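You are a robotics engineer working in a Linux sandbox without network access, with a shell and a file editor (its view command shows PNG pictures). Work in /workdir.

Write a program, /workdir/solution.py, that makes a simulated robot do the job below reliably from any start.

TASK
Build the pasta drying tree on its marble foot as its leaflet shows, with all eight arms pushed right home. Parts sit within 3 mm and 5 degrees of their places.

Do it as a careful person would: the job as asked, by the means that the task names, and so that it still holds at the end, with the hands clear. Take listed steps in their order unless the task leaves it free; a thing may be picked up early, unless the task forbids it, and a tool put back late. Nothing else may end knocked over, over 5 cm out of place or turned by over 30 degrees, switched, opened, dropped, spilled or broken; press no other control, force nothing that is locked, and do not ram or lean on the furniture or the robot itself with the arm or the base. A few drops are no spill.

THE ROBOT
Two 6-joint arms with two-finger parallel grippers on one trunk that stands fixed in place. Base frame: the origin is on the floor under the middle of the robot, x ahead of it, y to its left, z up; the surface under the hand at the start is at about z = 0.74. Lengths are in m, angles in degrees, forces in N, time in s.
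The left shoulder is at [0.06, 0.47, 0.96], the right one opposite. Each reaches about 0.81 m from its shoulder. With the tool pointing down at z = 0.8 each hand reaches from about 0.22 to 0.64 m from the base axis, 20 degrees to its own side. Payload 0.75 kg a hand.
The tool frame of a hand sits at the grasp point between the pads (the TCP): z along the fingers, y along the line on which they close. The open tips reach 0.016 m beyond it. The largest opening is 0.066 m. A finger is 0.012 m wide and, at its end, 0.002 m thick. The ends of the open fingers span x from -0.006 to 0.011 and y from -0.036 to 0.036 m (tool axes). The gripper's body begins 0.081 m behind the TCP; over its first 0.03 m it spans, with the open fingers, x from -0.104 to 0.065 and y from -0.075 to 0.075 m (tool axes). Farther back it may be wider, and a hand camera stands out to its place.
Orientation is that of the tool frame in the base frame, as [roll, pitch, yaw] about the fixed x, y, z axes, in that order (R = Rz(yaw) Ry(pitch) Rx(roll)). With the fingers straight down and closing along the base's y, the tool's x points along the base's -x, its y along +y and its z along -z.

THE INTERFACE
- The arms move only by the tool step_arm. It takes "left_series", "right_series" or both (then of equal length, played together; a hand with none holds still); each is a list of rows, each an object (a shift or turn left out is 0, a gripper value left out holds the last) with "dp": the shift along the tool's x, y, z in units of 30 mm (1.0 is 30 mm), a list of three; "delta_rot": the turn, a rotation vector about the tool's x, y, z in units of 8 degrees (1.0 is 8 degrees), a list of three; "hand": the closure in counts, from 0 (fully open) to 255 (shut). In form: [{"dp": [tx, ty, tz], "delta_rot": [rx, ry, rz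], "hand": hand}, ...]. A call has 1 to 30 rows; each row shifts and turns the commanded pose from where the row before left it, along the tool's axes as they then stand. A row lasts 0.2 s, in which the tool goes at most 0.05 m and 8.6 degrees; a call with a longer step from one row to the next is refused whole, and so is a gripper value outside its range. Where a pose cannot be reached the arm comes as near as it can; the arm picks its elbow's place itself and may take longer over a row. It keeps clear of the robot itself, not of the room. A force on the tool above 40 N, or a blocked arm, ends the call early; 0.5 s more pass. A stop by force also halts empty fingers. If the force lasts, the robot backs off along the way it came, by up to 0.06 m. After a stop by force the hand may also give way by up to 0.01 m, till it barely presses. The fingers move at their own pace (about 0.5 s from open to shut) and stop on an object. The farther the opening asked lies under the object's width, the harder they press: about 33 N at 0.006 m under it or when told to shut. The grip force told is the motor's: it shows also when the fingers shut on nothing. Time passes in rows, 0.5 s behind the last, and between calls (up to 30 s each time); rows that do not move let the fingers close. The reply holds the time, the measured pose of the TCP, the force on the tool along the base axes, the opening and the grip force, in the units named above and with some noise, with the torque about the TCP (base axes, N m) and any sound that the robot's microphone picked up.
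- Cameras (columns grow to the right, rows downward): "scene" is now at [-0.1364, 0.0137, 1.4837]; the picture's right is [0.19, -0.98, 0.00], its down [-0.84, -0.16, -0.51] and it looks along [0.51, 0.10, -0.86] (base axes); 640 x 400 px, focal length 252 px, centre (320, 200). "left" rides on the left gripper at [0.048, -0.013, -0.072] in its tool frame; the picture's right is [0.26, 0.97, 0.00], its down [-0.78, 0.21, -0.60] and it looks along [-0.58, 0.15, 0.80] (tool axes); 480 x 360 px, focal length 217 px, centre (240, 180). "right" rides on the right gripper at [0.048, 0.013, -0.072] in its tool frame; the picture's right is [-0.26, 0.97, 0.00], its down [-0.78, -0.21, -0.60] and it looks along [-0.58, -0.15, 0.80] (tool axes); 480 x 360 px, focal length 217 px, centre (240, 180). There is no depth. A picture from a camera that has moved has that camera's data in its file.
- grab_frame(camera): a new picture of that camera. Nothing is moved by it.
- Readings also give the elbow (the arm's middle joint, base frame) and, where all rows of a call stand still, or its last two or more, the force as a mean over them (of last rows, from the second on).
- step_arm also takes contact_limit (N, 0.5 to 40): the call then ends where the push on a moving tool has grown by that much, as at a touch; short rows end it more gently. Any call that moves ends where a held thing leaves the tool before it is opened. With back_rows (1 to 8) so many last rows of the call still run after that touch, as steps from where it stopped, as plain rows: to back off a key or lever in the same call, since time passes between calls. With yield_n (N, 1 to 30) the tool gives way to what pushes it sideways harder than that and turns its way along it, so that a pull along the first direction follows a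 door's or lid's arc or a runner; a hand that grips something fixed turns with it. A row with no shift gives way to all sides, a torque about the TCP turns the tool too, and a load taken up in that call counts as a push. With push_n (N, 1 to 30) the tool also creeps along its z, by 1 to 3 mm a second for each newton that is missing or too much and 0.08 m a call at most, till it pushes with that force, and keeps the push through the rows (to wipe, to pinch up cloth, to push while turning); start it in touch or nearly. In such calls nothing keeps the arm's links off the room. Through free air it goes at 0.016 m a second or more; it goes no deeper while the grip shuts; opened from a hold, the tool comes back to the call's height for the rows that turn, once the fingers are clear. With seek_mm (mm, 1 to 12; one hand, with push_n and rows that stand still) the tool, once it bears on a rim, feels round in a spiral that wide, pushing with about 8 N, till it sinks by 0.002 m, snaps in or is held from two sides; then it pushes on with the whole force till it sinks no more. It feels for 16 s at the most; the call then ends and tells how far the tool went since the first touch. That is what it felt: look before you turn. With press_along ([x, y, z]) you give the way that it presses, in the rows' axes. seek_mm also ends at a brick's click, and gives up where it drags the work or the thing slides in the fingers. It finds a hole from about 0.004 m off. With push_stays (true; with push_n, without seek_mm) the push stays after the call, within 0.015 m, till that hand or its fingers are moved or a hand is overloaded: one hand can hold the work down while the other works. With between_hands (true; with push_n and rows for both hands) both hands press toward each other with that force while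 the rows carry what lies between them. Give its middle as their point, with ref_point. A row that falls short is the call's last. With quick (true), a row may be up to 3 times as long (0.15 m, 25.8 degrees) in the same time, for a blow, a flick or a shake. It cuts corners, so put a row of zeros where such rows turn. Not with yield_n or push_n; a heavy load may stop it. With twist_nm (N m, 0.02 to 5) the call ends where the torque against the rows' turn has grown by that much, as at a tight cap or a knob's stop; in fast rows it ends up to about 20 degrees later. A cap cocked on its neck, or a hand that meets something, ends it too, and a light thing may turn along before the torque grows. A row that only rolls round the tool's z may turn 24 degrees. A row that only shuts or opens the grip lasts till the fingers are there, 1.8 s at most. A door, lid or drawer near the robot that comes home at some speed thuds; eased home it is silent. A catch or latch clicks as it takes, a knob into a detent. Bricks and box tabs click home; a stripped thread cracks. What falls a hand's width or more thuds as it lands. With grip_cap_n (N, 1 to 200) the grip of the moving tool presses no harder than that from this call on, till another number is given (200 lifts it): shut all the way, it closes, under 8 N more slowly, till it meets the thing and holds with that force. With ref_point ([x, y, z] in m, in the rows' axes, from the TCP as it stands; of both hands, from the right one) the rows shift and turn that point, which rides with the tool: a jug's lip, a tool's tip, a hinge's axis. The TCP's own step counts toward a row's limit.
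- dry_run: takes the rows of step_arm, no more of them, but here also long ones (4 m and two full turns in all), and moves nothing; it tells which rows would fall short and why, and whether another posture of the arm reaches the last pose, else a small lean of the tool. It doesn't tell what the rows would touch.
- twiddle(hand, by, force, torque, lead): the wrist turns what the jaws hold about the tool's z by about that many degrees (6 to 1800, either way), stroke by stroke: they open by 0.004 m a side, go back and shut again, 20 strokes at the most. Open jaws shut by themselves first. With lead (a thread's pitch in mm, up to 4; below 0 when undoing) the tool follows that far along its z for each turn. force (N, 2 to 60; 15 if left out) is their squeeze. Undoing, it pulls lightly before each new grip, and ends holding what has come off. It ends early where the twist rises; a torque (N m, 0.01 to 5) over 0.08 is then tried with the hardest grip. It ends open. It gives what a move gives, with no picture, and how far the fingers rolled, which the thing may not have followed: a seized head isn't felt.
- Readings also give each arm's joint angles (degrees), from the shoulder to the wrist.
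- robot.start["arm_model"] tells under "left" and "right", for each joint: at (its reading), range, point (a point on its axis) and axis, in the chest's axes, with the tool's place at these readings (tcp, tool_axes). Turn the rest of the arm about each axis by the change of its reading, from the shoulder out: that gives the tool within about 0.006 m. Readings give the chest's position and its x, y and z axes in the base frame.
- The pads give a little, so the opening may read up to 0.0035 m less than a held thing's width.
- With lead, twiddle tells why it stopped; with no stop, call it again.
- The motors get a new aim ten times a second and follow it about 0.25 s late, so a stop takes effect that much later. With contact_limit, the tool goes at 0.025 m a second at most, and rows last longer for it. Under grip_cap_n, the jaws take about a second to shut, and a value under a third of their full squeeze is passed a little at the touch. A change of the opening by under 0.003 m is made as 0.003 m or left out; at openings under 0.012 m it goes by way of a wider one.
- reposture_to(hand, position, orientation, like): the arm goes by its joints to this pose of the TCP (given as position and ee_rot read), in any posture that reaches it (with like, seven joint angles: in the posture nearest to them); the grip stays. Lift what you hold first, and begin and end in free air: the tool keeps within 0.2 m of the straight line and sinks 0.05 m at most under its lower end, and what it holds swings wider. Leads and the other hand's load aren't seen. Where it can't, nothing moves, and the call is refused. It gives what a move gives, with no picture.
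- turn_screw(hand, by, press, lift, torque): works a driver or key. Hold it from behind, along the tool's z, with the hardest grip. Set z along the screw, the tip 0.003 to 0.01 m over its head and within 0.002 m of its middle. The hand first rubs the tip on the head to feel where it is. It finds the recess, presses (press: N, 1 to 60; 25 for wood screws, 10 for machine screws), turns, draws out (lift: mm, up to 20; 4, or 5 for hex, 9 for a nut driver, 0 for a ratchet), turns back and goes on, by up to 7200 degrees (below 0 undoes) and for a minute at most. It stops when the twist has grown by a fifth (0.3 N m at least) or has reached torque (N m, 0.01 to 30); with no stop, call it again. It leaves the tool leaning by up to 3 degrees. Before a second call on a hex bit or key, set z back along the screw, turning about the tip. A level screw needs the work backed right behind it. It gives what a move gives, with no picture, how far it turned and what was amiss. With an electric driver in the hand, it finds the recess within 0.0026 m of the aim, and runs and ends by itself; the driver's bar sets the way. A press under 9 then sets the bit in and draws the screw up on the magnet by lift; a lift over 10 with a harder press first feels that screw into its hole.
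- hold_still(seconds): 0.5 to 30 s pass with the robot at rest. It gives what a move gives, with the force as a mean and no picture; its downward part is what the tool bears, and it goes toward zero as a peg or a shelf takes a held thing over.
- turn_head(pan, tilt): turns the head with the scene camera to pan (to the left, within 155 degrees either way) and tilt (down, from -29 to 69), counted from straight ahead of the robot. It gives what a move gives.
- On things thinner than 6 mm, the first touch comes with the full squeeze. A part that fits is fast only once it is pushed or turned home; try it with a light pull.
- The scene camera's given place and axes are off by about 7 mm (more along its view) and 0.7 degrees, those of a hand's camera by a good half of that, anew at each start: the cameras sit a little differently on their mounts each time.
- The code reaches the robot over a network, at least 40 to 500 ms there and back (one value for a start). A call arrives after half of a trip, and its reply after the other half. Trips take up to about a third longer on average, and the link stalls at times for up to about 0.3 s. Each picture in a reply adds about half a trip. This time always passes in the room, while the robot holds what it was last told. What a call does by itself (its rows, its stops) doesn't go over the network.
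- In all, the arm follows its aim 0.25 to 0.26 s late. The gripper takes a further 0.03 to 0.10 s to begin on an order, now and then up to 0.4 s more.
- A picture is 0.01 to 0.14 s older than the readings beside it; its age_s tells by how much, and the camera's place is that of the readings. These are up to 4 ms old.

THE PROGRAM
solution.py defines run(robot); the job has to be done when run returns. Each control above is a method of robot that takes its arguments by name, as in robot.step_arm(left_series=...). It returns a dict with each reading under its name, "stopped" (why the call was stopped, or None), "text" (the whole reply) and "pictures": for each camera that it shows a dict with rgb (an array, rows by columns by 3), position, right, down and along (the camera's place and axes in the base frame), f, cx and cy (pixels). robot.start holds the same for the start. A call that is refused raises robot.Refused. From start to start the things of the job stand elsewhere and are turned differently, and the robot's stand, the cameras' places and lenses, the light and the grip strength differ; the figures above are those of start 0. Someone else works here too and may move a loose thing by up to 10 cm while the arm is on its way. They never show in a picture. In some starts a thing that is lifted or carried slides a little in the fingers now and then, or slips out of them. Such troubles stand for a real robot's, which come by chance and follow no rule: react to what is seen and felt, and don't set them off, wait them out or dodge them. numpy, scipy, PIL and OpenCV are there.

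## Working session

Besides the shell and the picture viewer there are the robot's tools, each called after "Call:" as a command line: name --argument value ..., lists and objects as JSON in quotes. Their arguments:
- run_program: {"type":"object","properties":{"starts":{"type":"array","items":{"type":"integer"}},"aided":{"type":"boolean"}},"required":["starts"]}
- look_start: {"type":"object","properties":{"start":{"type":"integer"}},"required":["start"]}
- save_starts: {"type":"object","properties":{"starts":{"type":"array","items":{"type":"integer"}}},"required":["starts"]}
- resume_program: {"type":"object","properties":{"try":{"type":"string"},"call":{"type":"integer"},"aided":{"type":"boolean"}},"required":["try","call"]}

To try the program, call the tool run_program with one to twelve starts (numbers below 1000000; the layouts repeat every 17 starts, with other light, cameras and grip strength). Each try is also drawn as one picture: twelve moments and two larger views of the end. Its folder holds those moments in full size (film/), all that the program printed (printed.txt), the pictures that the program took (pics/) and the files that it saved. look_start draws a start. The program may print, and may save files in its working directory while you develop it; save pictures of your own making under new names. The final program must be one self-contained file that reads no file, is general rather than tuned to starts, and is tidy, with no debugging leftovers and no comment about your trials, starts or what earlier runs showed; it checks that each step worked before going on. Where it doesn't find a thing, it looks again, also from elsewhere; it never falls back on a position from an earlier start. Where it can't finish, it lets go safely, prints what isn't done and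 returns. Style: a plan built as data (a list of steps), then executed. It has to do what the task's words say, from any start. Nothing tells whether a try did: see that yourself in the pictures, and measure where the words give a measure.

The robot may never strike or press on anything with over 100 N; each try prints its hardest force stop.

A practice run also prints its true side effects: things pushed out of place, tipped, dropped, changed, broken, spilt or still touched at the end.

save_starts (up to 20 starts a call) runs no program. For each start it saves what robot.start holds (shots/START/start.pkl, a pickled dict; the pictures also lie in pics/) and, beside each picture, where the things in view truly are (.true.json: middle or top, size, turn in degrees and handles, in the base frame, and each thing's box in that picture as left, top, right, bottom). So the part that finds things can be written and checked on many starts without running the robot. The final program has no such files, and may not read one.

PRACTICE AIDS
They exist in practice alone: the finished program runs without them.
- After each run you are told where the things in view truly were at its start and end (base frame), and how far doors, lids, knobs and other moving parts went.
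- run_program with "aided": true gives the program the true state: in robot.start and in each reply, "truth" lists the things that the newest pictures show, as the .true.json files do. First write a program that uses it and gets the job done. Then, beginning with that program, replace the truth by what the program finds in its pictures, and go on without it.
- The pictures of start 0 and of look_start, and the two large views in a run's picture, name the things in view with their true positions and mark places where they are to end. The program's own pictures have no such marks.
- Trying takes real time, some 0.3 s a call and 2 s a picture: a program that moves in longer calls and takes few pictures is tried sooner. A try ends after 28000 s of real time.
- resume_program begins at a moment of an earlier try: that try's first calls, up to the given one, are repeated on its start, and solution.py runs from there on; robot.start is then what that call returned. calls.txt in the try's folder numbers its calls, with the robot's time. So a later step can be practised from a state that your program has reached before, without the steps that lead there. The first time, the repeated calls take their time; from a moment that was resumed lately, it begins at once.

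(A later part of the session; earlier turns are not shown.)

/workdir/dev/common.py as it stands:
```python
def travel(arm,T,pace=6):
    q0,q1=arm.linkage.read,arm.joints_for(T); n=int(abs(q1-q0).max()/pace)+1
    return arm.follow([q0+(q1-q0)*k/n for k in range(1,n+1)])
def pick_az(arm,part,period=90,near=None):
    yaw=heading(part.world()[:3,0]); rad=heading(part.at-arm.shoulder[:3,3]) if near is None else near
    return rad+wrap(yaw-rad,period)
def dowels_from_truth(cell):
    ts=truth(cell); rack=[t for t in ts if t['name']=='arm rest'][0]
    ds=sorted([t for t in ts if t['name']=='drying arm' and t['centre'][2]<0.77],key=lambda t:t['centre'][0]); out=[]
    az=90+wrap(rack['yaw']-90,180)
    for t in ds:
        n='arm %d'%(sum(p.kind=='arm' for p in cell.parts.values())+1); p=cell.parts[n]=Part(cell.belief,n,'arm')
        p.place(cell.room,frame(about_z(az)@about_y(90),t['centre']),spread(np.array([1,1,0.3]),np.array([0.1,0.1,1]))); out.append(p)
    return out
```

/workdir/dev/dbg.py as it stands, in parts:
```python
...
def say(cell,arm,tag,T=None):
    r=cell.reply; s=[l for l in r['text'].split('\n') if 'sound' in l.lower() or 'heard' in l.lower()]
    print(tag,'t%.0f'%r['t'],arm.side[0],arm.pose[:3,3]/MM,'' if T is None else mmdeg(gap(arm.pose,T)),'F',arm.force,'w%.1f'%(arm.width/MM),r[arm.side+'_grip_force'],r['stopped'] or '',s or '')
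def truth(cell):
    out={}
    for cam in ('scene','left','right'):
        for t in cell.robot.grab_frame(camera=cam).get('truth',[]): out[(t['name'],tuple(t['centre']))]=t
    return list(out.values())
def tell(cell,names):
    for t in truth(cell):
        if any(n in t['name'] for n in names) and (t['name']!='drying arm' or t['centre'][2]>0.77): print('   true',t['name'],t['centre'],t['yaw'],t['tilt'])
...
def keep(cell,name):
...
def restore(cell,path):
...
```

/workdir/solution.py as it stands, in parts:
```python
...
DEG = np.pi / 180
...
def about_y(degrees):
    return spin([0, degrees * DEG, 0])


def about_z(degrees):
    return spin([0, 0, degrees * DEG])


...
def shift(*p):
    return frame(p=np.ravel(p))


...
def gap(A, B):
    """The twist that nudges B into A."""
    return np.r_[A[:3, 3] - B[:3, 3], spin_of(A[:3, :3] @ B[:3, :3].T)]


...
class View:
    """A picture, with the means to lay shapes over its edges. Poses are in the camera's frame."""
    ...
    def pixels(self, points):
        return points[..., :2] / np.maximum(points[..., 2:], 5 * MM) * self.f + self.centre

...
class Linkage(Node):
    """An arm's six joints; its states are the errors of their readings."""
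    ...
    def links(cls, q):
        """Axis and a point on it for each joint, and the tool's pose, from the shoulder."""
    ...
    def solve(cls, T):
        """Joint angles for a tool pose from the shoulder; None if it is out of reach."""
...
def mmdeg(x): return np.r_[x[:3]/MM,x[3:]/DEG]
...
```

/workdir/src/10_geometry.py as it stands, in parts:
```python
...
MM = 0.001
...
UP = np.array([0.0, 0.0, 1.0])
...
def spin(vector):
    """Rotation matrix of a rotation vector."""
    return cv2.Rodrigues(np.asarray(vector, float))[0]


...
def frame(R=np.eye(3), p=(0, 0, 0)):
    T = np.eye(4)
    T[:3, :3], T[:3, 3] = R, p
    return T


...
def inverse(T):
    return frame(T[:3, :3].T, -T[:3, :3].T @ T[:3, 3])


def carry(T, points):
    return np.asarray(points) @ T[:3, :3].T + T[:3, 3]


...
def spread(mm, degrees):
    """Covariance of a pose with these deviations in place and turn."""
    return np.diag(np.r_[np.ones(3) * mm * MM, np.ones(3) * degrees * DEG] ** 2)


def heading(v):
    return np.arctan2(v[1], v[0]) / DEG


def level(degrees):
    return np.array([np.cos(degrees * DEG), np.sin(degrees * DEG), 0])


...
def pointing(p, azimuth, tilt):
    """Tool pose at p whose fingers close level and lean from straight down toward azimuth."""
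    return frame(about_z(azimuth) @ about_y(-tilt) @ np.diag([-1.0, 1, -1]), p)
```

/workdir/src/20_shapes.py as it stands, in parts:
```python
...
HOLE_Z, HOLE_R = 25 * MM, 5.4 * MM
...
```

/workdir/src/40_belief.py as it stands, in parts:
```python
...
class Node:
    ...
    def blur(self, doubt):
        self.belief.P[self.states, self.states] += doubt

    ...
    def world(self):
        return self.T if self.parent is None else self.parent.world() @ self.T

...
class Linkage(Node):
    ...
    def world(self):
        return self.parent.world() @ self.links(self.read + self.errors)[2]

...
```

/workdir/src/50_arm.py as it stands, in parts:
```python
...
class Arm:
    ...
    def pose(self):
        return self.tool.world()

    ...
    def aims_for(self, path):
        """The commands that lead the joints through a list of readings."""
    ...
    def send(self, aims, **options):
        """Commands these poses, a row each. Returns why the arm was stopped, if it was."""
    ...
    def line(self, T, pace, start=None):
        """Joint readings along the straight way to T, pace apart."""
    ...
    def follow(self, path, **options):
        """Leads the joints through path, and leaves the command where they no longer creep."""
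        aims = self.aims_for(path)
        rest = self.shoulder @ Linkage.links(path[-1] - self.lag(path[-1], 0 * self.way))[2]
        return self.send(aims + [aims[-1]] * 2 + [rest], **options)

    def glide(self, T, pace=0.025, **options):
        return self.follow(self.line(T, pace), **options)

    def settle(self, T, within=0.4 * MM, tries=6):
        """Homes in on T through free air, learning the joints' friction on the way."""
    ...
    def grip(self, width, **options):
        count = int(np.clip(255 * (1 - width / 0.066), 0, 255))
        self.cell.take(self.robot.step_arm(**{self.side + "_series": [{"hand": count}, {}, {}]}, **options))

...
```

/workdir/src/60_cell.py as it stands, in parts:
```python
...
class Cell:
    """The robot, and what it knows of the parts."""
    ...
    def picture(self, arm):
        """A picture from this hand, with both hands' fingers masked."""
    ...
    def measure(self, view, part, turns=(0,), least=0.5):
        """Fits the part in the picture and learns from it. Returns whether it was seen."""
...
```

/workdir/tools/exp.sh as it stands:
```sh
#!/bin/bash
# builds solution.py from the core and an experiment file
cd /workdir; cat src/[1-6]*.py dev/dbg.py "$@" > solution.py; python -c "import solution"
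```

View /workdir/pics/m.png

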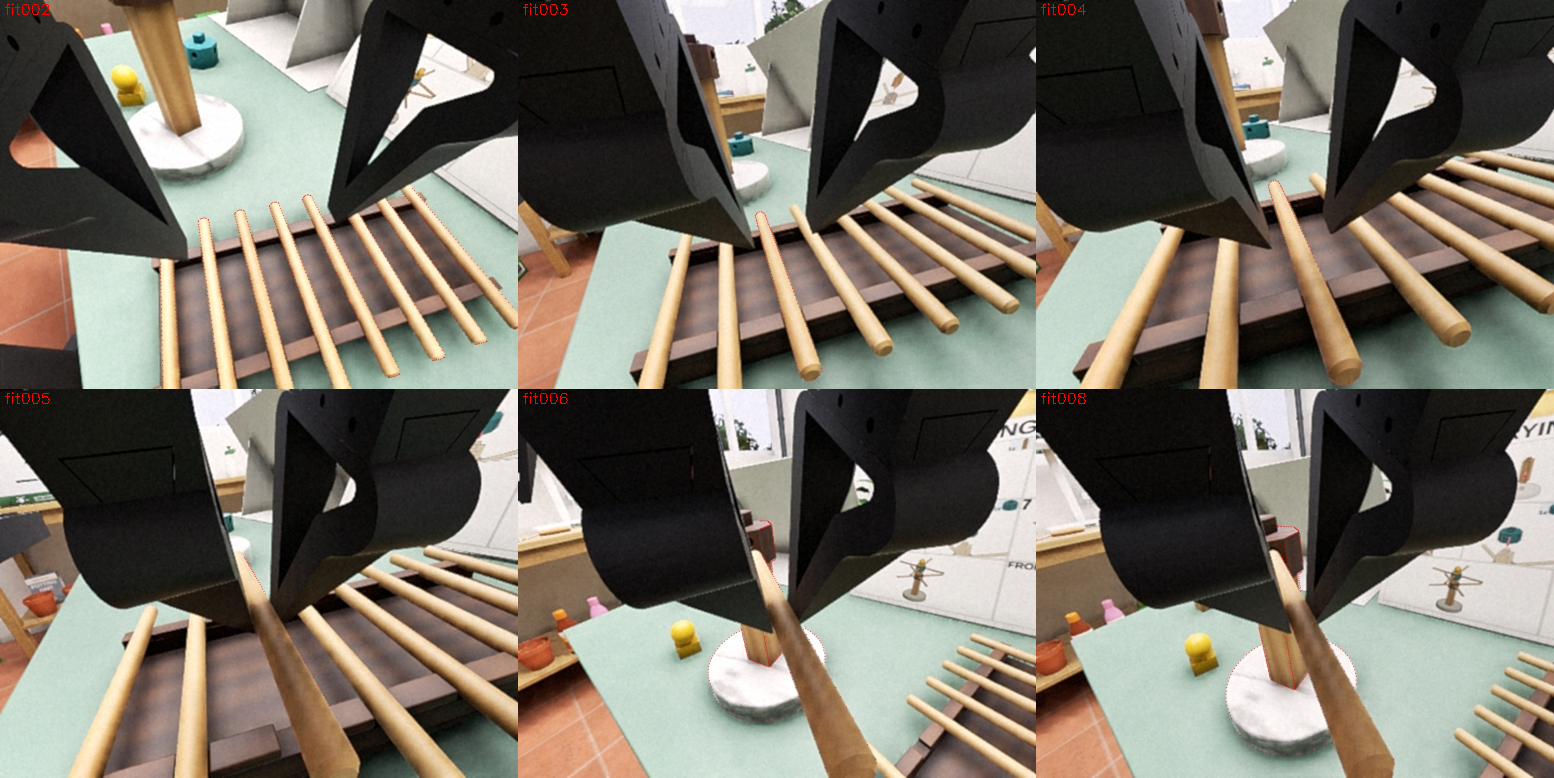

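```bash
cd /workdir; cat runs/009_start2/pics/$(ls runs/009_start2/pics | grep right.json | tail -1); ls runs/009_start2/pics | tail -12 | tr '\n' ' '; for f in $(ls runs/009_start2/pics/*right.json | tail -3); do cat $f | tr -d ' \n' | cut -c1-260; echo; done
cat > dev/e4.py <<'E'
def run(robot):
    cell=Cell(robot); L,R=cell.arms; P=cell.parts
    restore(cell,'/workdir/runs/009_start2/dowel.pkl'); hub=P['dark hub']; d=P[cell.extra['d']]; k=cell.extra['k']; tilt=30
    H=hub.world()
    def goal(depth):
        a=heading(H[:3,0])+45+90*k
        tip=H[:3,3]+UP*HOLE_Z+level(a)*(depth-0.028)
        Rd=pointing([0,0,0],a,tilt)[:3,:3]; ax=Rd@d.T[:3,2]; Rd=spin(np.cross(ax,level(a)))@Rd
        return frame(Rd,tip-Rd@carry(d.T,[0,0,0.075]))
    R.settle(goal(-0.006)); aims=R.aims_for(R.line(goal(0.034),0.001)); G0=goal(0)
    for i in range(0,len(aims),3):
        R.send(aims[i:i+3]); print('cmd',i+3-6,'tip',(carry(inverse(G0@d.T),carry(d.world(),[0,0,0.075]))-[0,0,0.075])/MM,'F %.1f'%(R.force@level(53)),[l for l in cell.reply['text'].split('\n') if not l.startswith(('left','right','chest','head','t:','stops'))])
        if i%6==3: tell(cell,['dark hub','drying'])
    cell.picture(R); R.grip(0.03); tell(cell,['dark hub','drying','foot'])
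E
tools/exp.sh dev/common.py dev/e4.py
```

```text
{"position": [0.3048, -0.0657, 0.9719], "right": [-0.5908, 0.7924, 0.152], "down": [0.4251, 0.1457, 0.8933], "along": [0.6858, 0.5923, -0.4229], "f": 217.4, "cx": 240.0, "cy": 180.0, "age_s": 0.031}264_right.json 264_right.png 269_right.json 269_right.png 271_left.json 271_left.png 272_scene.json 272_scene.png 273_left.json 273_left.png 274_right.json 274_right.png {"position":[0.2955,-0.0768,0.9711],"right":[-0.5913,0.7915,0.1545],"down":[0.4261,0.1438,0.8932],"along":[0.6847,0.594,-0.4223],"f":217.4,"cx":240.0,"cy":180.0,"age_s":0.025}

{"position":[0.3048,-0.0659,0.9715],"right":[-0.5907,0.7926,0.1516],"down":[0.4255,0.1464,0.893],"along":[0.6856,0.5919,-0.4238],"f":217.4,"cx":240.0,"cy":180.0,"age_s":0.047}

{"position":[0.3048,-0.0657,0.9719],"right":[-0.5908,0.7924,0.152],"down":[0.4251,0.1457,0.8933],"along":[0.6858,0.5923,-0.4229],"f":217.4,"cx":240.0,"cy":180.0,"age_s":0.031}
```

Call:
resume_program --try "009_start2" --call 236 --aided true

```text
start 2: the program ran to its end; ended at 360 s after 47 calls; force stops 0; side effects: none; picture: runs/010_start2/film.png
truly, at the start (base frame, m): marble foot middle [0.437, 0.084, 0.76], turned -116.0 degrees; tall column middle [0.584, 0.178, 0.812], turned -52.0 degrees; dark hub middle [0.422, 0.321, 0.765], turned 42.0 degrees; short spacer middle [0.498, 0.39, 0.767], turned -93.0 degrees; teal hub middle [0.546, 0.29, 0.765], turned 43.0 degrees; ball finial middle [0.4, 0.226, 0.766], turned 70.0 degrees; drying arm middle [0.352, -0.114, 0.761], turned 0.0 degrees; drying arm middle [0.386, -0.123, 0.761], turned 0.0 degrees; drying arm middle [0.419, -0.133, 0.761], turned 0.0 degrees; drying arm middle [0.453, -0.142, 0.761],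 turned 0.0 degrees; drying arm middle [0.487, -0.152, 0.761], turned 0.0 degrees; drying arm middle [0.521, -0.161, 0.761], turned 0.0 degrees; drying arm middle [0.554, -0.171, 0.761], turned 0.0 degrees; drying arm middle [0.588, -0.18, 0.761], turned 0.0 degrees; arm rest middle [0.47, -0.147, 0.75], turned -106.0 degrees
truly, at the end (base frame, m): marble foot middle [0.439, 0.088, 0.76], turned -169.0 degrees; tall column middle [0.442, 0.093, 0.842], turned -79.0 degrees; dark hub middle [0.445, 0.097, 0.928], turned 11.0 degrees; short spacer middle [0.498, 0.39, 0.767], turned -93.0 degrees; teal hub middle [0.546, 0.29, 0.765], turned 43.0 degrees; ball finial middle [0.4, 0.226, 0.766], turned 70.0 degrees; drying arm middle [0.352, -0.114, 0.761], turned -101.0 degrees; drying arm middle [0.386, -0.124, 0.761], turned -101.0 degrees; drying arm middle [0.39, 0.021, 0.922], turned 55.0 degrees; drying arm middle [0.453, -0.142, 0.761], turned -101.0 degrees; drying arm middle [0.487, -0.152, 0.761], turned -101.0 degrees; drying arm middle [0.521, -0.161, 0.761], turned -101.0 degrees; drying arm middle [0.555, -0.171, 0.761], turned -101.0 degrees; drying arm middle [0.588, -0.18, 0.761], turned -101.0 degrees; arm rest middle [0.47, -0.147, 0.75], turned -106.0 degrees; leaflet middle [0.768, -0.129, 0.873], turned -91.0 degrees
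cmd -3 tip [ 0.5  1.1 -2.5] F -18.9 []
cmd 0 tip [-0.1  1.2  0.1] F -19.3 []
   true dark hub [0.439, 0.088, 0.921] 8.0 0
   true drying arm [0.375, 0.006, 0.921] -50.0 90
cmd 3 tip [-0.4  0.8  3.3] F -19.5 []
cmd 6 tip [-1.7  1.   6.8] F -20.6 []
   true dark hub [0.441, 0.092, 0.922] 9.0 2
   true drying arm [0.379, 0.011, 0.922] -36.0 90
cmd 9 tip [-1.5  1.3 10.1] F -20.5 []
cmd 12 tip [-0.7  0.6 12.6] F -22.8 []
   true dark hub [0.445, 0.097, 0.923] 11.0 4
   true drying arm [0.383, 0.015, 0.922] 29.0 91
cmd 15 tip [ 0.5 -0.7 15.4] F -19.3 []
cmd 18 tip [ 0.5 -0.5 18.9] F -21.5 []
   true dark hub [0.445, 0.096, 0.923] 10.0 4
   true drying arm [0.388, 0.02, 0.921] 48.0 92
cmd 21 tip [ 0.4 -0.5 20.7] F -25.5 []
cmd 24 tip [-1.  -0.3 24. ] F -26.7 []
   true dark hub [0.447, 0.1, 0.924] 11.0 4
   true drying arm [0.391, 0.024, 0.923] 48.0 92
   true drying arm [0.391, 0.024, 0.922] 48.0 92
cmd 27 tip [-1.9 -0.4 27.3] F -26.9 []
cmd 30 tip [-2.7 -0.6 30. ] F -26.6 []
   true dark hub [0.451, 0.105, 0.926] 11.0 3
   true drying arm [0.394, 0.028, 0.924] 49.0 92
cmd 33 tip [-3.7 -0.3 32.7] F -28.3 []
cmd 36 tip [-4.2 -0.7 34.7] F -29.3 []
   true dark hub [0.454, 0.109, 0.927] 11.0 3
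   true drying arm [0.397, 0.032, 0.925] 49.0 92
   true marble foot [0.439, 0.088, 0.76] -169.0 0
   true dark hub [0.447, 0.099, 0.928] 11.0 1
   true drying arm [0.391, 0.023, 0.922] 54.0 94
   true dark hub [0.446, 0.098, 0.928] 11.0 1
   true drying arm [0.39, 0.022, 0.922] 54.0 94
   true drying arm [0.39, 0.021, 0.922] 55.0 94
```

```bash
cd /workdir; ls runs/006_start0 runs/006_start7; cat > /tmp/kp.py <<'E'
import sys; sys.path.insert(0,'dev'); sys.path.insert(0,'.')
import pickle,glob,numpy as np
from solution import *
np.set_printoptions(precision=2)
X=[];Y=[];M={'left':[],'right':[]}
def readpose(r,h):
    roll,pitch,yaw=r[h+'_ee_rot']; return frame(about_z(yaw)@about_y(pitch)@spin([roll*DEG,0,0]),r[h+'_position'])
for f in glob.glob('runs/00[456]*/log.pkl'):
    try: L=pickle.load(open(f,'rb'))
    except Exception as e: print(f,e); continue
    for e in L:
        if not isinstance(e,dict) or 'r' not in e: continue
        r=e['r']
        if 'pic' in e and e['cam']!='scene':
            p=e['pic']; C=frame(np.c_[p['right'],p['down'],p['along']],p['position']); M[e['cam']].append(inverse(readpose(r,e['cam']))@C)
        for h,s in(('left',1),('right',-1)):
            if 'cmd' not in e or not e['tag'].endswith(h): continue
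            sh=shift(0.06,0.47*s,0.96); q=Linkage.solve(inverse(sh)@readpose(r,h)); c=Linkage.solve(inverse(sh)@frame(e['cmd'][h][1],e['cmd'][h][0]))
            if q is None or c is None or r['stopped']: continue
            ax,pt,T=Linkage.links(q); J=np.c_[np.cross(ax,T[:3,3]-pt),ax]
            tau=J@np.r_[r[h+'_ft_force'],r[h+'_torque']]
            load=np.sin(q[1]*DEG+0.2)+0.6*np.sin((q[1]+q[2])*DEG)
            X.append(np.r_[q-c,load,np.sin((q[1]+q[2])*DEG)]);Y.append(tau)
X=np.array(X);Y=np.array(Y);print(len(X))
for j in range(6):
    ok=abs(X[:,j])<3;A=np.c_[Y[ok,j],np.ones(ok.sum()),X[ok,6],X[ok,7]]; k=np.linalg.lstsq(A,X[ok,j],rcond=None)[0]; print(j,'deg per Nm',k,'res',np.std(A@k-X[ok,j]),'tau sd',Y[ok,j].std())
np.set_printoptions(precision=5)
for h in M:
    m=np.median(M[h],0); print(h,m, np.median([abs(mmdeg(gap(T,m))) for T in M[h]],0))
E
python /tmp/kp.py
```

```text
runs/006_start0:
calls.txt
film
film.png
hy.pkl
pics
printed.txt
solution.py

runs/006_start7:
calls.txt
film
film.png
hy.pkl
pics
printed.txt
solution.py
294
0 deg per Nm [ 0.11 -0.62 -0.18  0.88] res 0.33546752474461056 tau sd 0.4976999940378544
1 deg per Nm [-0.12 -0.98 -0.1   1.48] res 0.894405201844215 tau sd 1.6658988587826222
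2 deg per Nm [ 0.1   0.3  -0.87  0.49] res 0.38747577683474976 tau sd 4.630352129417473
3 deg per Nm [ 0.57 -0.88 -0.24  0.83] res 0.5060150917661204 tau sd 0.20117063153457773
4 deg per Nm [-0.05 -0.19  0.57 -0.27] res 0.3837777976288549 tau sd 2.9753787830213345
5 deg per Nm [-0.69  0.81 -0.23 -0.56] res 0.4450608302383913 tau sd 0.04101542809368484
left [[ 0.25541 -0.77565 -0.57716  0.04763]
 [ 0.9668   0.2052   0.1526  -0.01192]
 [-0.00012 -0.59708  0.80224 -0.07205]
 [ 0.       0.       0.       1.     ]] [0.77057 0.79526 0.38975 0.04502 0.06567 0.06431]
right [[-0.25628 -0.77567 -0.57683  0.04833]
 [ 0.96659 -0.20551 -0.15329  0.01325]
 [ 0.00041 -0.59687  0.80234 -0.07285]
 [ 0.       0.       0.       1.     ]] [0.45565 0.73706 0.31262 0.05015 0.07853 0.08137]
```

```bash
cd /workdir; grep -n "hy.pkl" -B22 runs/006_start0/solution.py | cut -c1-220 | head -40; cat > /tmp/kp2.py <<'E'
exec(open('/tmp/kp.py').read().split("for f in glob")[0])
np.set_printoptions(precision=3)
for f in glob.glob('runs/00[45]*/log.pkl'):
    L=pickle.load(open(f,'rb')); M={'left':[],'right':[]}
    for e in L:
        if 'pic' in e and e['cam']!='scene':
            p=e['pic']; C=frame(np.c_[p['right'],p['down'],p['along']],p['position']); M[e['cam']].append(inverse(readpose(e['r'],e['cam']))@C)
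    for h in M:
        if M[h]: m=np.median(M[h],0); print(f,h,len(M[h]),m[:3,3]/MM,np.median([abs(mmdeg(gap(T,m))) for T in M[h]],0))
E
python /tmp/kp2.py
```

```text
8-        p=np.array([0.28,0.4*s,1.08]); R=tool(0)
9-        r=robot.reposture_to(hand=h,position=list(p),orientation=[180,0,180]); d.cmd[h]=(p,R); d.r=r
10-        if h=='left': print(r['text'][:300])
11-    for h in SH:
12-        s=1 if h=='left' else -1
13-        q=ik(h,*d.cmd[h]); n=0
14-        while n<40:
15-            p=np.array([rng.uniform(0.25,0.48),s*rng.uniform(-0.05,0.4),rng.uniform(0.94,1.1)]); az=np.degrees(np.arctan2(p[1]-0.47*s,p[0]-0.06))
16-            q1=ik(h,p,tool(az+rng.uniform(-45,45),rng.uniform(0,50)))
17-            if q1 is None or q1[2]<40 or q1[4]<20 or abs(q1[3])>70: continue
18-            n+=1; sg=rng.choice([-1,1],6); q0=q1-sg*[1,3.5,2.5,2,2,2]
19-            if fk(h,q0)[0][2]<0.92: continue
20-            m=int(np.ceil(abs(q0-q).max()/4))+1
21-            path=[q+(q0-q)*(i+1)/m for i in range(m)][-27:]+[q0+(q1-q0)*t for t in (0.4,0.75,1)]
22-            rs=[]
23-            for qq in path:
24-                P=fk(h,qq); rs+=rows(*d.cmd[h],*P,step=0.049,ang=8.5); d.cmd[h]=P
25-            for i in range(0,len(rs),30): r=robot.step_arm(**{h+'_series':rs[i:i+30]})
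26-            if r['stopped']: print(r['stopped']); break
27-            r2=robot.hold_still(seconds=1)
28-            q=q1; out.append((h,q1,sg,ik(h,*pose(r,h)),ik(h,*pose(r2,h)),r2[h+'_ft_force']+r2[h+'_torque']))
29-        d.go(h,[0.28,0.4*s,1.08],tool(0))
30:    pickle.dump(out,open('hy.pkl','wb'))
runs/005_start1/log.pkl left 14 [ 49.319 -11.689 -72.435] [0.434 0.463 0.226 0.067 0.069 0.043]
runs/005_start1/log.pkl right 14 [ 48.105  11.805 -72.707] [0.213 0.391 0.216 0.063 0.044 0.104]
runs/005_start6/log.pkl left 14 [ 48.229 -11.69  -71.965] [0.616 0.215 0.232 0.036 0.048 0.054]
runs/005_start6/log.pkl right 14 [ 49.256  12.612 -72.75 ] [0.357 0.319 0.263 0.061 0.076 0.086]
runs/005_start3/log.pkl left 14 [ 47.851 -14.216 -72.214] [0.49  0.508 0.235 0.043 0.053 0.047]
runs/005_start3/log.pkl right 14 [ 47.712  13.889 -72.855] [0.486 0.528 0.335 0.08  0.085 0.082]
runs/004_start0/log.pkl left 18 [ 47.096 -11.943 -71.567] [0.416 0.81  0.265 0.051 0.039 0.054]
runs/004_start0/log.pkl right 3 [ 49.399  13.681 -72.256] [0.29  0.13  0.156 0.028 0.027 0.105]
runs/005_start2/log.pkl left 21 [ 47.139 -12.043 -72.054] [0.489 0.277 0.414 0.038 0.064 0.051]
runs/005_start2/log.pkl right 21 [ 48.197  13.879 -73.026] [0.175 0.148 0.192 0.043 0.058 0.039]
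```

```bash
cd /workdir; cat > /tmp/kp3.py <<'E'
exec(open('/tmp/kp.py').read().split("for f in glob")[0])
np.set_printoptions(precision=3)
for f in glob.glob('runs/006*/hy.pkl'):
  D=pickle.load(open(f,'rb'))
  for hh in ('left','right'):
    X=[];Y=[]
    for h,q1,sg,qa,qb,W in D:
        if h!=hh: continue
        s=np.array([-1,1,1,-1,1,-1]) if h=='left' else np.ones(6)
        q=qb*s;c=q1*s;ax,pt,T=Linkage.links(q); J=np.c_[np.cross(ax,T[:3,3]-pt),ax]
        load=np.sin(q[1]*DEG+0.2)+0.6*np.sin((q[1]+q[2])*DEG)
        X.append(np.r_[q-c,load,np.sin((q[1]+q[2])*DEG),sg*s]);Y.append(J@W)
    X=np.array(X);Y=np.array(Y); print(f,hh)
    for j in range(6):
        A=np.c_[Y[:,j],np.ones(len(X)),X[:,6],X[:,7]]; k=np.linalg.lstsq(A,X[:,j],rcond=None)[0]; print(j,'deg per Nm',k,'res %.3f'%np.std(A@k-X[:,j]),'tau fric %.2f'%np.mean(Y[:,j]*X[:,8+j]))
E
python /tmp/kp3.py
```

```text
runs/006_start7/hy.pkl left
0 deg per Nm [ 0.097 -0.037  0.052 -0.104] res 0.128 tau fric -0.30
1 deg per Nm [ 0.201 -1.531  1.505  1.201] res 0.749 tau fric -0.89
2 deg per Nm [ 0.089  0.93   0.248 -0.622] res 0.255 tau fric -2.78
3 deg per Nm [-0.058  4.143  0.137 -4.303] res 0.240 tau fric -0.04
4 deg per Nm [ 0.017 -1.005 -0.091  1.18 ] res 0.293 tau fric -0.21
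5 deg per Nm [ 0.843 -1.757  0.019  1.626] res 0.266 tau fric -0.02
runs/006_start7/hy.pkl right
0 deg per Nm [ 0.064 -0.023 -0.243  0.243] res 0.138 tau fric -0.23
1 deg per Nm [ 0.204  5.669  1.486 -5.891] res 0.757 tau fric -1.02
2 deg per Nm [ 0.094 -0.043 -0.143  0.399] res 0.198 tau fric -3.53
3 deg per Nm [ 0.237 -1.741  0.159  1.563] res 0.265 tau fric -0.02
4 deg per Nm [ 0.006 -1.271  0.33   1.184] res 0.256 tau fric 0.01
5 deg per Nm [ 1.588  0.497 -0.196 -0.212] res 0.270 tau fric -0.02
runs/006_start0/hy.pkl left
0 deg per Nm [ 0.078  0.225  0.002 -0.296] res 0.135 tau fric -0.37
1 deg per Nm [ 0.274  0.5    1.66  -1.04 ] res 0.777 tau fric -1.01
2 deg per Nm [0.084 0.276 0.214 0.129] res 0.162 tau fric -2.89
3 deg per Nm [ 0.128  3.134  0.118 -3.309] res 0.236 tau fric -0.08
4 deg per Nm [ 0.017  0.539 -0.021 -0.452] res 0.234 tau fric -0.30
5 deg per Nm [ 1.31  -1.73   0.182  1.512] res 0.266 tau fric -0.02
runs/006_start0/hy.pkl right
0 deg per Nm [ 0.079  0.286 -0.246 -0.081] res 0.144 tau fric -0.30
1 deg per Nm [ 0.348  4.999  1.37  -5.197] res 0.708 tau fric -0.93
2 deg per Nm [ 0.094 -0.363 -0.055  0.75 ] res 0.220 tau fric -2.38
3 deg per Nm [ 0.091 -0.965  0.35   0.631] res 0.299 tau fric -0.05
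4 deg per Nm [-0.014 -0.908  0.175  0.832] res 0.273 tau fric -0.14
5 deg per Nm [ 1.47   0.85  -0.246 -0.5  ] res 0.270 tau fric -0.03
```

```bash
cd /workdir; cat >> dev/common.py <<'E'
def extra_lines(cell): return [l[:90] for l in cell.reply['text'].split('\n') if not l.startswith(('left','right','chest','head','t:','stops'))] or ''
def depth(cell):
    ts=truth(cell); out=[]
    for h in [t for t in ts if 'hub' in t['name'] and t['centre'][2]>0.85][:1]:
        for d in [t for t in ts if t['name']=='drying arm' and t['centre'][2]>0.85]:
            out.append('hub %s tilt %d depth %.1f dz %.0f'%(h['centre'],h['tilt'],103-1000*np.hypot(*(np.array(h['centre'])-d['centre'])[:2]),1000*(d['centre'][2]-h['centre'][2])))
    print('     ',out[:1])
E
cat > dev/e5.py <<'E'
def run(robot):
    cell=Cell(robot); L,R=cell.arms; P=cell.parts
    restore(cell,'/workdir/runs/009_start2/dowel.pkl'); hub=P['dark hub']; d=P[cell.extra['d']]; k=cell.extra['k']; tilt=30
    def goal(depth):
        H=hub.world(); a=heading(H[:3,0])+45+90*k
        tip=H[:3,3]+UP*HOLE_Z+level(a)*(depth-0.028)
        Rd=pointing([0,0,0],a,tilt)[:3,:3]; ax=Rd@d.T[:3,2]; Rd=spin(np.cross(ax,level(a)))@Rd
        return frame(Rd,tip-Rd@carry(d.T,[0,0,0.075]))
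    R.glide(goal(-0.02))
    G=lambda: pointing(hub.at+UP*0.026,pick_az(L,hub,near=-85),50)@shift(-0.002,0,-0.010)
    travel(L,G()@shift(0,0,-0.07)); v=cell.picture(L); [cell.measure(v,P[n]) for n in ('dark hub','column')]
    L.settle(G()@shift(0,0,-0.02)); v=cell.picture(L); [cell.measure(v,P[n]) for n in ('dark hub','column')]
    L.settle(G()); L.grip(0); say(cell,L,'hold',G())
    for n in ('column','dark hub'): P[n].blur(spread(np.array([.3,.3,0.1]),np.array([0.3,0.3,1])))
    v=cell.picture(L); [cell.measure(v,P[n]) for n in ('dark hub','column')]
    for dep in (-0.01,-0.004):
        R.settle(goal(dep)); v=cell.picture(R); [cell.measure(v,x) for x in (d,hub,P['column'],P['foot'])]
    R.settle(goal(-0.004)); cell.picture_scene=robot.grab_frame(camera='scene'); keep(cell,'held')
    aims=R.aims_for(R.line(goal(0.05),0.001)); G0=goal(0); L0=L.pose; A=frame(about_z(53))
    for i in range(0,len(aims),3):
        stop=R.send(aims[i:i+3]); print('cmd',i+3-4,'R',A[:3,:3].T@(R.pose[:3,3]-G0[:3,3])/MM,'L',A[:3,:3].T@(L.pose[:3,3]-L0[:3,3])/MM,'FR %.1f FL %.1f'%(R.force@level(53),L.force@level(53)),extra_lines(cell))
        if i%6==3: depth(cell)
        if stop: break
    cell.picture(R); R.grip(0.03); depth(cell)
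E
tools/exp.sh dev/common.py dev/e5.py
```

```text
(no output)
```

Call:
resume_program --try "009_start2" --call 236 --aided true

```text
start 2: the program ran to its end; ended at 416 s after 90 calls; force stops 0; side effects: pt hub dark is still touched; picture: runs/011_start2/film.png
truly, at the start (base frame, m): marble foot middle [0.437, 0.084, 0.76], turned -116.0 degrees; tall column middle [0.584, 0.178, 0.812], turned -52.0 degrees; dark hub middle [0.422, 0.321, 0.765], turned 42.0 degrees; short spacer middle [0.498, 0.39, 0.767], turned -93.0 degrees; teal hub middle [0.546, 0.29, 0.765], turned 43.0 degrees; ball finial middle [0.4, 0.226, 0.766], turned 70.0 degrees; drying arm middle [0.352, -0.114, 0.761], turned 0.0 degrees; drying arm middle [0.386, -0.123, 0.761], turned 0.0 degrees; drying arm middle [0.419, -0.133, 0.761], turned 0.0 degrees; drying arm middle [0.453, -0.142, 0.761], turned 0.0 degrees; drying arm middle [0.487, -0.152, 0.761], turned 0.0 degrees; drying arm middle [0.521, -0.161, 0.761], turned 0.0 degrees; drying arm middle [0.554, -0.171, 0.761], turned 0.0 degrees; drying arm middle [0.588, -0.18, 0.761], turned 0.0 degrees; arm rest middle [0.47, -0.147, 0.75], turned -106.0 degrees
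truly, at the end (base frame, m): marble foot middle [0.439, 0.088, 0.76], turned -169.0 degrees; tall column middle [0.44, 0.089, 0.839], turned -80.0 degrees; dark hub middle [0.44, 0.089, 0.924], turned 8.0 degrees; short spacer middle [0.498, 0.39, 0.767], turned -93.0 degrees; teal hub middle [0.546, 0.29, 0.765], turned 43.0 degrees; ball finial middle [0.4, 0.226, 0.766], turned 70.0 degrees; drying arm middle [0.352, -0.114, 0.761], turned -101.0 degrees; drying arm middle [0.386, -0.124, 0.761], turned -101.0 degrees; drying arm middle [0.391, 0.025, 0.923], turned 44.0 degrees; drying arm middle [0.453, -0.142, 0.761], turned -101.0 degrees; drying arm middle [0.487, -0.152, 0.761], turned -101.0 degrees; drying arm middle [0.521, -0.161, 0.761], turned -101.0 degrees; drying arm middle [0.555, -0.171, 0.761], turned -101.0 degrees; drying arm middle [0.588, -0.18, 0.761], turned -101.0 degrees; arm rest middle [0.47, -0.147, 0.75], turned -106.0 degrees; leaflet middle [0.751, 0.31, 0.873], turned 90.0 degrees
38.   93.1 930.3] [-0.1 -0.1  0.1  0.   0.2  0. ] F [ 2.6 -1.5 -0.3] w55.7 23.3  
  fit 3 dark hub share 0.77 n 180 [ 0.1  0.6 -0.3 -0.4  0.5 -0.2]
  fit 3 column share 0.89 n 38 [ 0.1  0.  -0.3 -0.1  0.3  0.1]
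  fit 4 arm 3 share 0.98 n 56 [-0.1 -0.   0.2 -0.3 -0.   0. ]
  fit 4 dark hub share 0.89 n 46 [ 0.4  0.5  0.1  0.1  0.1 -0.1]
  fit 4 column share 0.80 n 101 [-0.8 -0.1  0.2  0.1  0.1 -0.1]
  fit 4 foot share 0.85 n 67 [-0.1 -0.2 -0.7 -0.2  0.1  0.1]
  fit 5 arm 3 share 0.98 n 56 [-0.1 -0.   0.1 -0.2 -0.   0. ]
  fit 5 dark hub share 0.61 n 41 [ 0.5  0.1  0.1  0.  -0.1 -0.1]
  fit 5 column share 0.72 n 108 [-0.3  0.1  0.2  0.1 -0.1 -0. ]
  fit 5 foot share 0.88 n 66 [ 0.2  0.3 -0.3 -0.1  0.1  0.2]
kept held t 375.9
cmd -1 R [-0.7  0.   1. ] L [ 0.  -0.   0.1] FR -18.6 FL -0.8 
cmd 2 R [2.3 0.  0.8] L [ 0.  -0.   0.1] FR -19.8 FL -0.0 
      ['hub [0.439, 0.088, 0.922] tilt 0 depth 1.6 dz 0']
cmd 5 R [ 4.  -0.3  1.2] L [ 1.  -0.3  0.5] FR -23.3 FL 1.2 
cmd 8 R [ 8.2 -0.3  1.1] L [ 1.  -0.3  0.5] FR -19.2 FL 0.5 
      ['hub [0.44, 0.089, 0.923] tilt 0 depth 5.8 dz -1']
cmd 11 R [11.5 -0.4  1.1] L [ 0.7 -0.3  0.5] FR -20.3 FL -0.6 
cmd 14 R [14.8 -0.5  0.7] L [ 0.6 -0.2  0.5] FR -19.7 FL 0.4 
      ['hub [0.44, 0.089, 0.923] tilt 0 depth 12.2 dz -1']
cmd 17 R [18.3 -0.7  0.9] L [ 0.5 -0.2  0.5] FR -20.3 FL -0.1 
cmd 20 R [21.5 -0.7  0.8] L [ 0.5 -0.2  0.5] FR -20.1 FL -0.2 
      ['hub [0.44, 0.089, 0.923] tilt 0 depth 19.4 dz -1']
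cmd 23 R [24.2 -0.4  0.8] L [ 0.5 -0.2  0.5] FR -21.7 FL 0.0 
cmd 26 R [26.1 -0.6  0.5] L [ 2.6 -0.3  0.4] FR -25.1 FL 1.8 
      ['hub [0.441, 0.09, 0.923] tilt 0 depth 22.2 dz -1']
cmd 29 R [27.7 -1.   0.8] L [ 4.1 -0.8  0.8] FR -28.7 FL 2.7 
cmd 32 R [30.  -1.4  0.5] L [ 5.9 -0.9  0.8] FR -32.9 FL 4.3 
      ['hub [0.444, 0.093, 0.923] tilt 1 depth 21.4 dz -1']
cmd 35 R [32.3 -2.   1.3] L [ 8.4 -1.7  1.3] FR -38.3 FL 5.6 
cmd 38 R [34.5 -2.3  1.5] L [ 9.8 -1.6  1.3] FR -38.5 FL 7.6 
      ['hub [0.446, 0.095, 0.924] tilt 1 depth 22.2 dz -1']
cmd 41 R [37.8 -2.2  1.3] L [10.6 -1.9  1.8] FR -39.4 FL 8.0 
cmd 44 R [41.6 -2.   0.7] L [10.9 -1.9  1.8] FR -36.0 FL 7.5 
      ['hub [0.447, 0.096, 0.924] tilt 2 depth 22.2 dz 0']
cmd 47 R [45.3 -2.2 -0.4] L [10.9 -1.9  1.9] FR -32.8 FL 6.5 
cmd 50 R [48.7 -2.2 -1.2] L [10.8 -1.9  1.9] FR -35.0 FL 7.5 
      ['hub [0.447, 0.096, 0.924] tilt 2 depth 22.2 dz 0']
cmd 53 R [49.5 -2.  -1.4] L [10.8 -1.8  1.9] FR -34.5 FL 6.3 
      ['hub [0.44, 0.089, 0.924] tilt 1 depth 22.4 dz -1']
```

```bash
cd /workdir; grep -n " 37[56]\.[0-9] s" runs/011_start2/calls.txt; cat > dev/e6.py <<'E'
def run(robot):
    cell=Cell(robot); L,R=cell.arms; P=cell.parts
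    restore(cell,'/workdir/runs/011_start2/held.pkl'); hub=P['dark hub']; d=P[cell.extra['d']]; k=cell.extra['k']; tilt=30
    H=hub.world(); a=heading(H[:3,0])+45+90*k
    def goal(depth):
        tip=H[:3,3]+UP*HOLE_Z+level(a)*(depth-0.028)
        Rd=pointing([0,0,0],a,tilt)[:3,:3]; ax=Rd@d.T[:3,2]; Rd=spin(np.cross(ax,level(a)))@Rd
        return frame(Rd,tip-Rd@carry(d.T,[0,0,0.075]))
    G0=goal(0); L0=L.pose; A=frame(about_z(53))
    def show(t): print(t,'R',A[:3,:3].T@(R.pose[:3,3]-G0[:3,3])/MM,'L',A[:3,:3].T@(L.pose[:3,3]-L0[:3,3])/MM,'FR %.1f FL %.1f'%(R.force@level(53),L.force@level(53)),extra_lines(cell))
    R.send(R.aims_for(R.line(goal(0.032),0.002))); show('pushed'); depth(cell)
    aims=R.aims_for(R.line(goal(0.010),0.001))
    for i in range(0,len(aims),4): R.send(aims[i:i+4]); show('pull')
    depth(cell)
    R.send(R.aims_for(R.line(goal(0.026),0.002))); show('pushed'); depth(cell); R.follow([R.linkage.read]); R.grip(0.03); R.glide(shift(0,0,0.03)@R.pose,0.01); R.grip(0)
    cell.picture(R); depth(cell)
    E=lambda x: pointing(H[:3,3]+UP*(HOLE_Z-0.001)+level(a)*(x-0.156),a,0)@shift(0.003,0,-0.009)
    R.glide(shift(0,0,0.03)@E(-0.015),0.01); R.settle(E(-0.01)); G0=E(0)
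    aims=R.aims_for(R.line(E(0.045),0.001))
    for i in range(0,len(aims),5):
        stop=R.send(aims[i:i+5]); show('end %d'%(i-5))
        if i%10==5: depth(cell)
        if stop: break
    R.glide(E(-0.02),0.004); depth(cell)
E
tools/exp.sh dev/common.py dev/e6.py
```

```text
273:273 375.9 s step_arm
274:274 376.2 s grab_frame
```

Call:
resume_program --try "011_start2" --call 274 --aided true

```text
start 2: the program ran to its end; ended at 430 s after 46 calls; force stops 1, the hardest at 40 N; side effects: pt hub dark is still touched; picture: runs/012_start2/film.png
truly, at the start (base frame, m): marble foot middle [0.437, 0.084, 0.76], turned -116.0 degrees; tall column middle [0.584, 0.178, 0.812], turned -52.0 degrees; dark hub middle [0.422, 0.321, 0.765], turned 42.0 degrees; short spacer middle [0.498, 0.39, 0.767], turned -93.0 degrees; teal hub middle [0.546, 0.29, 0.765], turned 43.0 degrees; ball finial middle [0.4, 0.226, 0.766], turned 70.0 degrees; drying arm middle [0.352, -0.114, 0.761], turned 0.0 degrees; drying arm middle [0.386, -0.123, 0.761], turned 0.0 degrees; drying arm middle [0.419, -0.133, 0.761], turned 0.0 degrees; drying arm middle [0.453, -0.142, 0.761], turned 0.0 degrees; drying arm middle [0.487, -0.152, 0.761], turned 0.0 degrees; drying arm middle [0.521, -0.161, 0.761], turned 0.0 degrees; drying arm middle [0.554, -0.171, 0.761], turned 0.0 degrees; drying arm middle [0.588, -0.18, 0.761], turned 0.0 degrees; arm rest middle [0.47, -0.147, 0.75], turned -106.0 degrees
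truly, at the end (base frame, m): marble foot middle [0.439, 0.088, 0.76], turned -170.0 degrees; tall column middle [0.441, 0.091, 0.84], turned -80.0 degrees; dark hub middle [0.444, 0.093, 0.924], turned 10.0 degrees; short spacer middle [0.498, 0.39, 0.767], turned -93.0 degrees; teal hub middle [0.546, 0.29, 0.765], turned 43.0 degrees; ball finial middle [0.4, 0.226, 0.766], turned 70.0 degrees; drying arm middle [0.352, -0.114, 0.761], turned -101.0 degrees; drying arm middle [0.386, -0.124, 0.761], turned -101.0 degrees; drying arm middle [0.396, 0.028, 0.922], turned 78.0 degrees; drying arm middle [0.453, -0.142, 0.761], turned -101.0 degrees; drying arm middle [0.487, -0.152, 0.761], turned -101.0 degrees; drying arm middle [0.521, -0.161, 0.761], turned -101.0 degrees; drying arm middle [0.555, -0.171, 0.761], turned -101.0 degrees; drying arm middle [0.588, -0.18, 0.761], turned -101.0 degrees; arm rest middle [0.47, -0.147, 0.75], turned -106.0 degrees; leaflet middle [0.751, 0.31, 0.873], turned 90.0 degrees
pushed R [27.9 -1.  -0.2] L [ 4.5 -0.8  0.3] FR -31.0 FL 4.9 
      ['hub [0.442, 0.092, 0.923] tilt 0 depth 22.0 dz -2']
pull R [23.3 -1.7  0.2] L [ 0.4 -0.6  0.6] FR 23.4 FL -0.7 
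pull R [19.1 -1.9 -0. ] L [ 0.3 -0.6  0.7] FR 23.4 FL -0.0 
pull R [15.3 -2.   0.3] L [ 0.2 -0.6  0.8] FR 22.7 FL -0.5 
pull R [11.8 -2.1  0.2] L [ 0.  -0.6  0.8] FR 21.9 FL -0.0 
pull R [10.2 -2.   0.3] L [ 0.  -0.6  0.8] FR 22.2 FL -0.1 
      ['hub [0.439, 0.088, 0.923] tilt 0 depth 9.2 dz -1']
pushed R [24.6 -1.6 -0.3] L [ 1.2 -0.6  0.8] FR -24.5 FL 1.6 
      ['hub [0.44, 0.089, 0.923] tilt 0 depth 22.0 dz -2']
      ['hub [0.44, 0.089, 0.923] tilt 0 depth 21.4 dz -2']
end -5 R [-5.2  1.4 -1.1] L [-0.1 -0.1  0.9] FR -22.5 FL 0.0 
end 0 R [-2.6  1.6 -1.1] L [ 1.5 -0.5  0.8] FR -28.2 FL 0.7 
      ['hub [0.441, 0.09, 0.924] tilt 0 depth 21.4 dz -3']
end 5 R [ 1.5  1.8 -2. ] L [ 5.6 -1.2  1.2] FR -35.0 FL 3.2 
end 10 R [ 2.8  2.4 -0.6] L [ 7.3 -1.1  1.4] FR -2.5 FL -0.5 ['stopped in row 5 (right hand): the force on the tool passed its limit at 40 N (the reading']
      ['hub [0.445, 0.094, 0.924] tilt 1 depth 21.4 dz -2']
      ['hub [0.444, 0.093, 0.924] tilt 1 depth 22.2 dz -2']
```

```bash
cd /workdir; cat > dev/e7.py <<'E'
def run(robot):
    cell=Cell(robot); L,R=cell.arms; P=cell.parts
    restore(cell,'/workdir/runs/007_start2/cal.pkl'); out=[]
    travel(L,pointing([0.26,0.16,1.08],-80,60))
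    C=L.camera.world(); print(C[:3,3],C[:3,2])
    for az,tilt,w in ((0,0,0.066),(90,0,0.066),(90,0,0.02),(90,50,0.02),(-60,0,0.066)):
        R.grip(w); travel(R,pointing([0.3,-0.1,1.02],az,tilt)); v=cell.picture(L); out.append((v.rgb,inverse(L.camera.world())@R.pose,R.width))
    pickle.dump(out,open('grip.pkl','wb'))
E
tools/exp.sh dev/common.py dev/e7.py; grep -n " 41\.[0-9] s" runs/007_start2/calls.txt; ls runs/011_start2/film
```

```text
32:32 41.4 s hold_still
33:33 41.6 s grab_frame
00_320s.png
01_337s.png
02_374s.png
03_376s.png
04_379s.png
05_387s.png
06_391s.png
07_398s.png
08_402s.png
09_406s.png
10_415s.png
11_416s.png
```

Call:
resume_program --try "007_start2" --call 33

```text
start 2: the program ran to its end; ended at 84 s after 22 calls; force stops 0; side effects: none; picture: runs/013_start2/film.png
truly, at the start (base frame, m): marble foot middle [0.437, 0.084, 0.76], turned -116.0 degrees; tall column middle [0.584, 0.178, 0.812], turned -52.0 degrees; dark hub middle [0.422, 0.321, 0.765], turned 42.0 degrees; short spacer middle [0.498, 0.39, 0.767], turned -93.0 degrees; teal hub middle [0.546, 0.29, 0.765], turned 43.0 degrees; ball finial middle [0.4, 0.226, 0.766], turned 70.0 degrees; drying arm middle [0.352, -0.114, 0.761], turned 0.0 degrees; drying arm middle [0.386, -0.123, 0.761], turned 0.0 degrees; drying arm middle [0.419, -0.133, 0.761], turned 0.0 degrees; drying arm middle [0.453, -0.142, 0.761], turned 0.0 degrees; drying arm middle [0.487, -0.152, 0.761], turned 0.0 degrees; drying arm middle [0.521, -0.161, 0.761], turned 0.0 degrees; drying arm middle [0.554, -0.171, 0.761], turned 0.0 degrees; drying arm middle [0.588, -0.18, 0.761], turned 0.0 degrees; arm rest middle [0.47, -0.147, 0.75], turned -106.0 degrees
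truly, at the end (base frame, m): marble foot middle [0.437, 0.084, 0.76], turned -116.0 degrees; tall column middle [0.584, 0.178, 0.812], turned -52.0 degrees; dark hub middle [0.422, 0.321, 0.765], turned 42.0 degrees; teal hub middle [0.546, 0.29, 0.765], turned 43.0 degrees; ball finial middle [0.4, 0.226, 0.766], turned 70.0 degrees; drying arm middle [0.352, -0.114, 0.761], turned 0.0 degrees; drying arm middle [0.386, -0.123, 0.761], turned 0.0 degrees; drying arm middle [0.419, -0.133, 0.761], turned 0.0 degrees; drying arm middle [0.453, -0.142, 0.761], turned 0.0 degrees; drying arm middle [0.487, -0.152, 0.761], turned 0.0 degrees; drying arm middle [0.521, -0.161, 0.761], turned 0.0 degrees; drying arm middle [0.554, -0.171, 0.761], turned 0.0 degrees; drying arm middle [0.588, -0.18, 0.761], turned 0.0 degrees; arm rest middle [0.47, -0.147, 0.75], turned -106.0 degrees
[0.2 0.2 1.1] [ 0.3 -0.9  0.1]
```

```bash
cd /workdir; cat > /tmp/g.py <<'E'
import sys; sys.path.insert(0,'.')
from solution import *
ims=[]
def box(x0,x1,y,z0,z1): return np.array([[x,s*y,z] for x in(x0,x1) for s in(-1,1) for z in(z0,z1)])*MM
for rgb,T,w in pickle.load(open('runs/013_start2/grip.pkl','rb')):
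    v=View(dict(rgb=rgb,f=217.4,cx=240,cy=180)); im=cv2.resize((255*(rgb[:,:,::-1]/255.)**0.6).astype(np.uint8),None,fx=2,fy=2,interpolation=cv2.INTER_CUBIC)
    for B,col in((box(-104,65,75,-111,-81),(0,0,255)),(box(-35,35,35,-200,-111),(0,255,0))):
        u=(v.pixels(carry(T,B))*2).astype(int)
        for i in range(8):
            for j in(1,2,4):
                if not i&j: cv2.line(im,tuple(u[i]),tuple(u[i|j]),col,1)
    for p,col in(([48,13,-72],(255,255,0)),([0,0,0],(0,255,255))): cv2.circle(im,tuple((v.pixels(carry(T,np.array([p])*MM))[0]*2).astype(int)),4,col,-1)
    ims.append(im[::-1,::-1][0:600,230:730])
f=cv2.imread('runs/011_start2/film/05_387s.png'); ims.append(cv2.resize(f,(int(f.shape[1]*600/f.shape[0]),600))[:,150:650])
cv2.imwrite('pics/m.png',np.vstack([np.hstack(ims[:3]),np.hstack(ims[3:])]))
E
python /tmp/g.py
```

```text
(no output)
```

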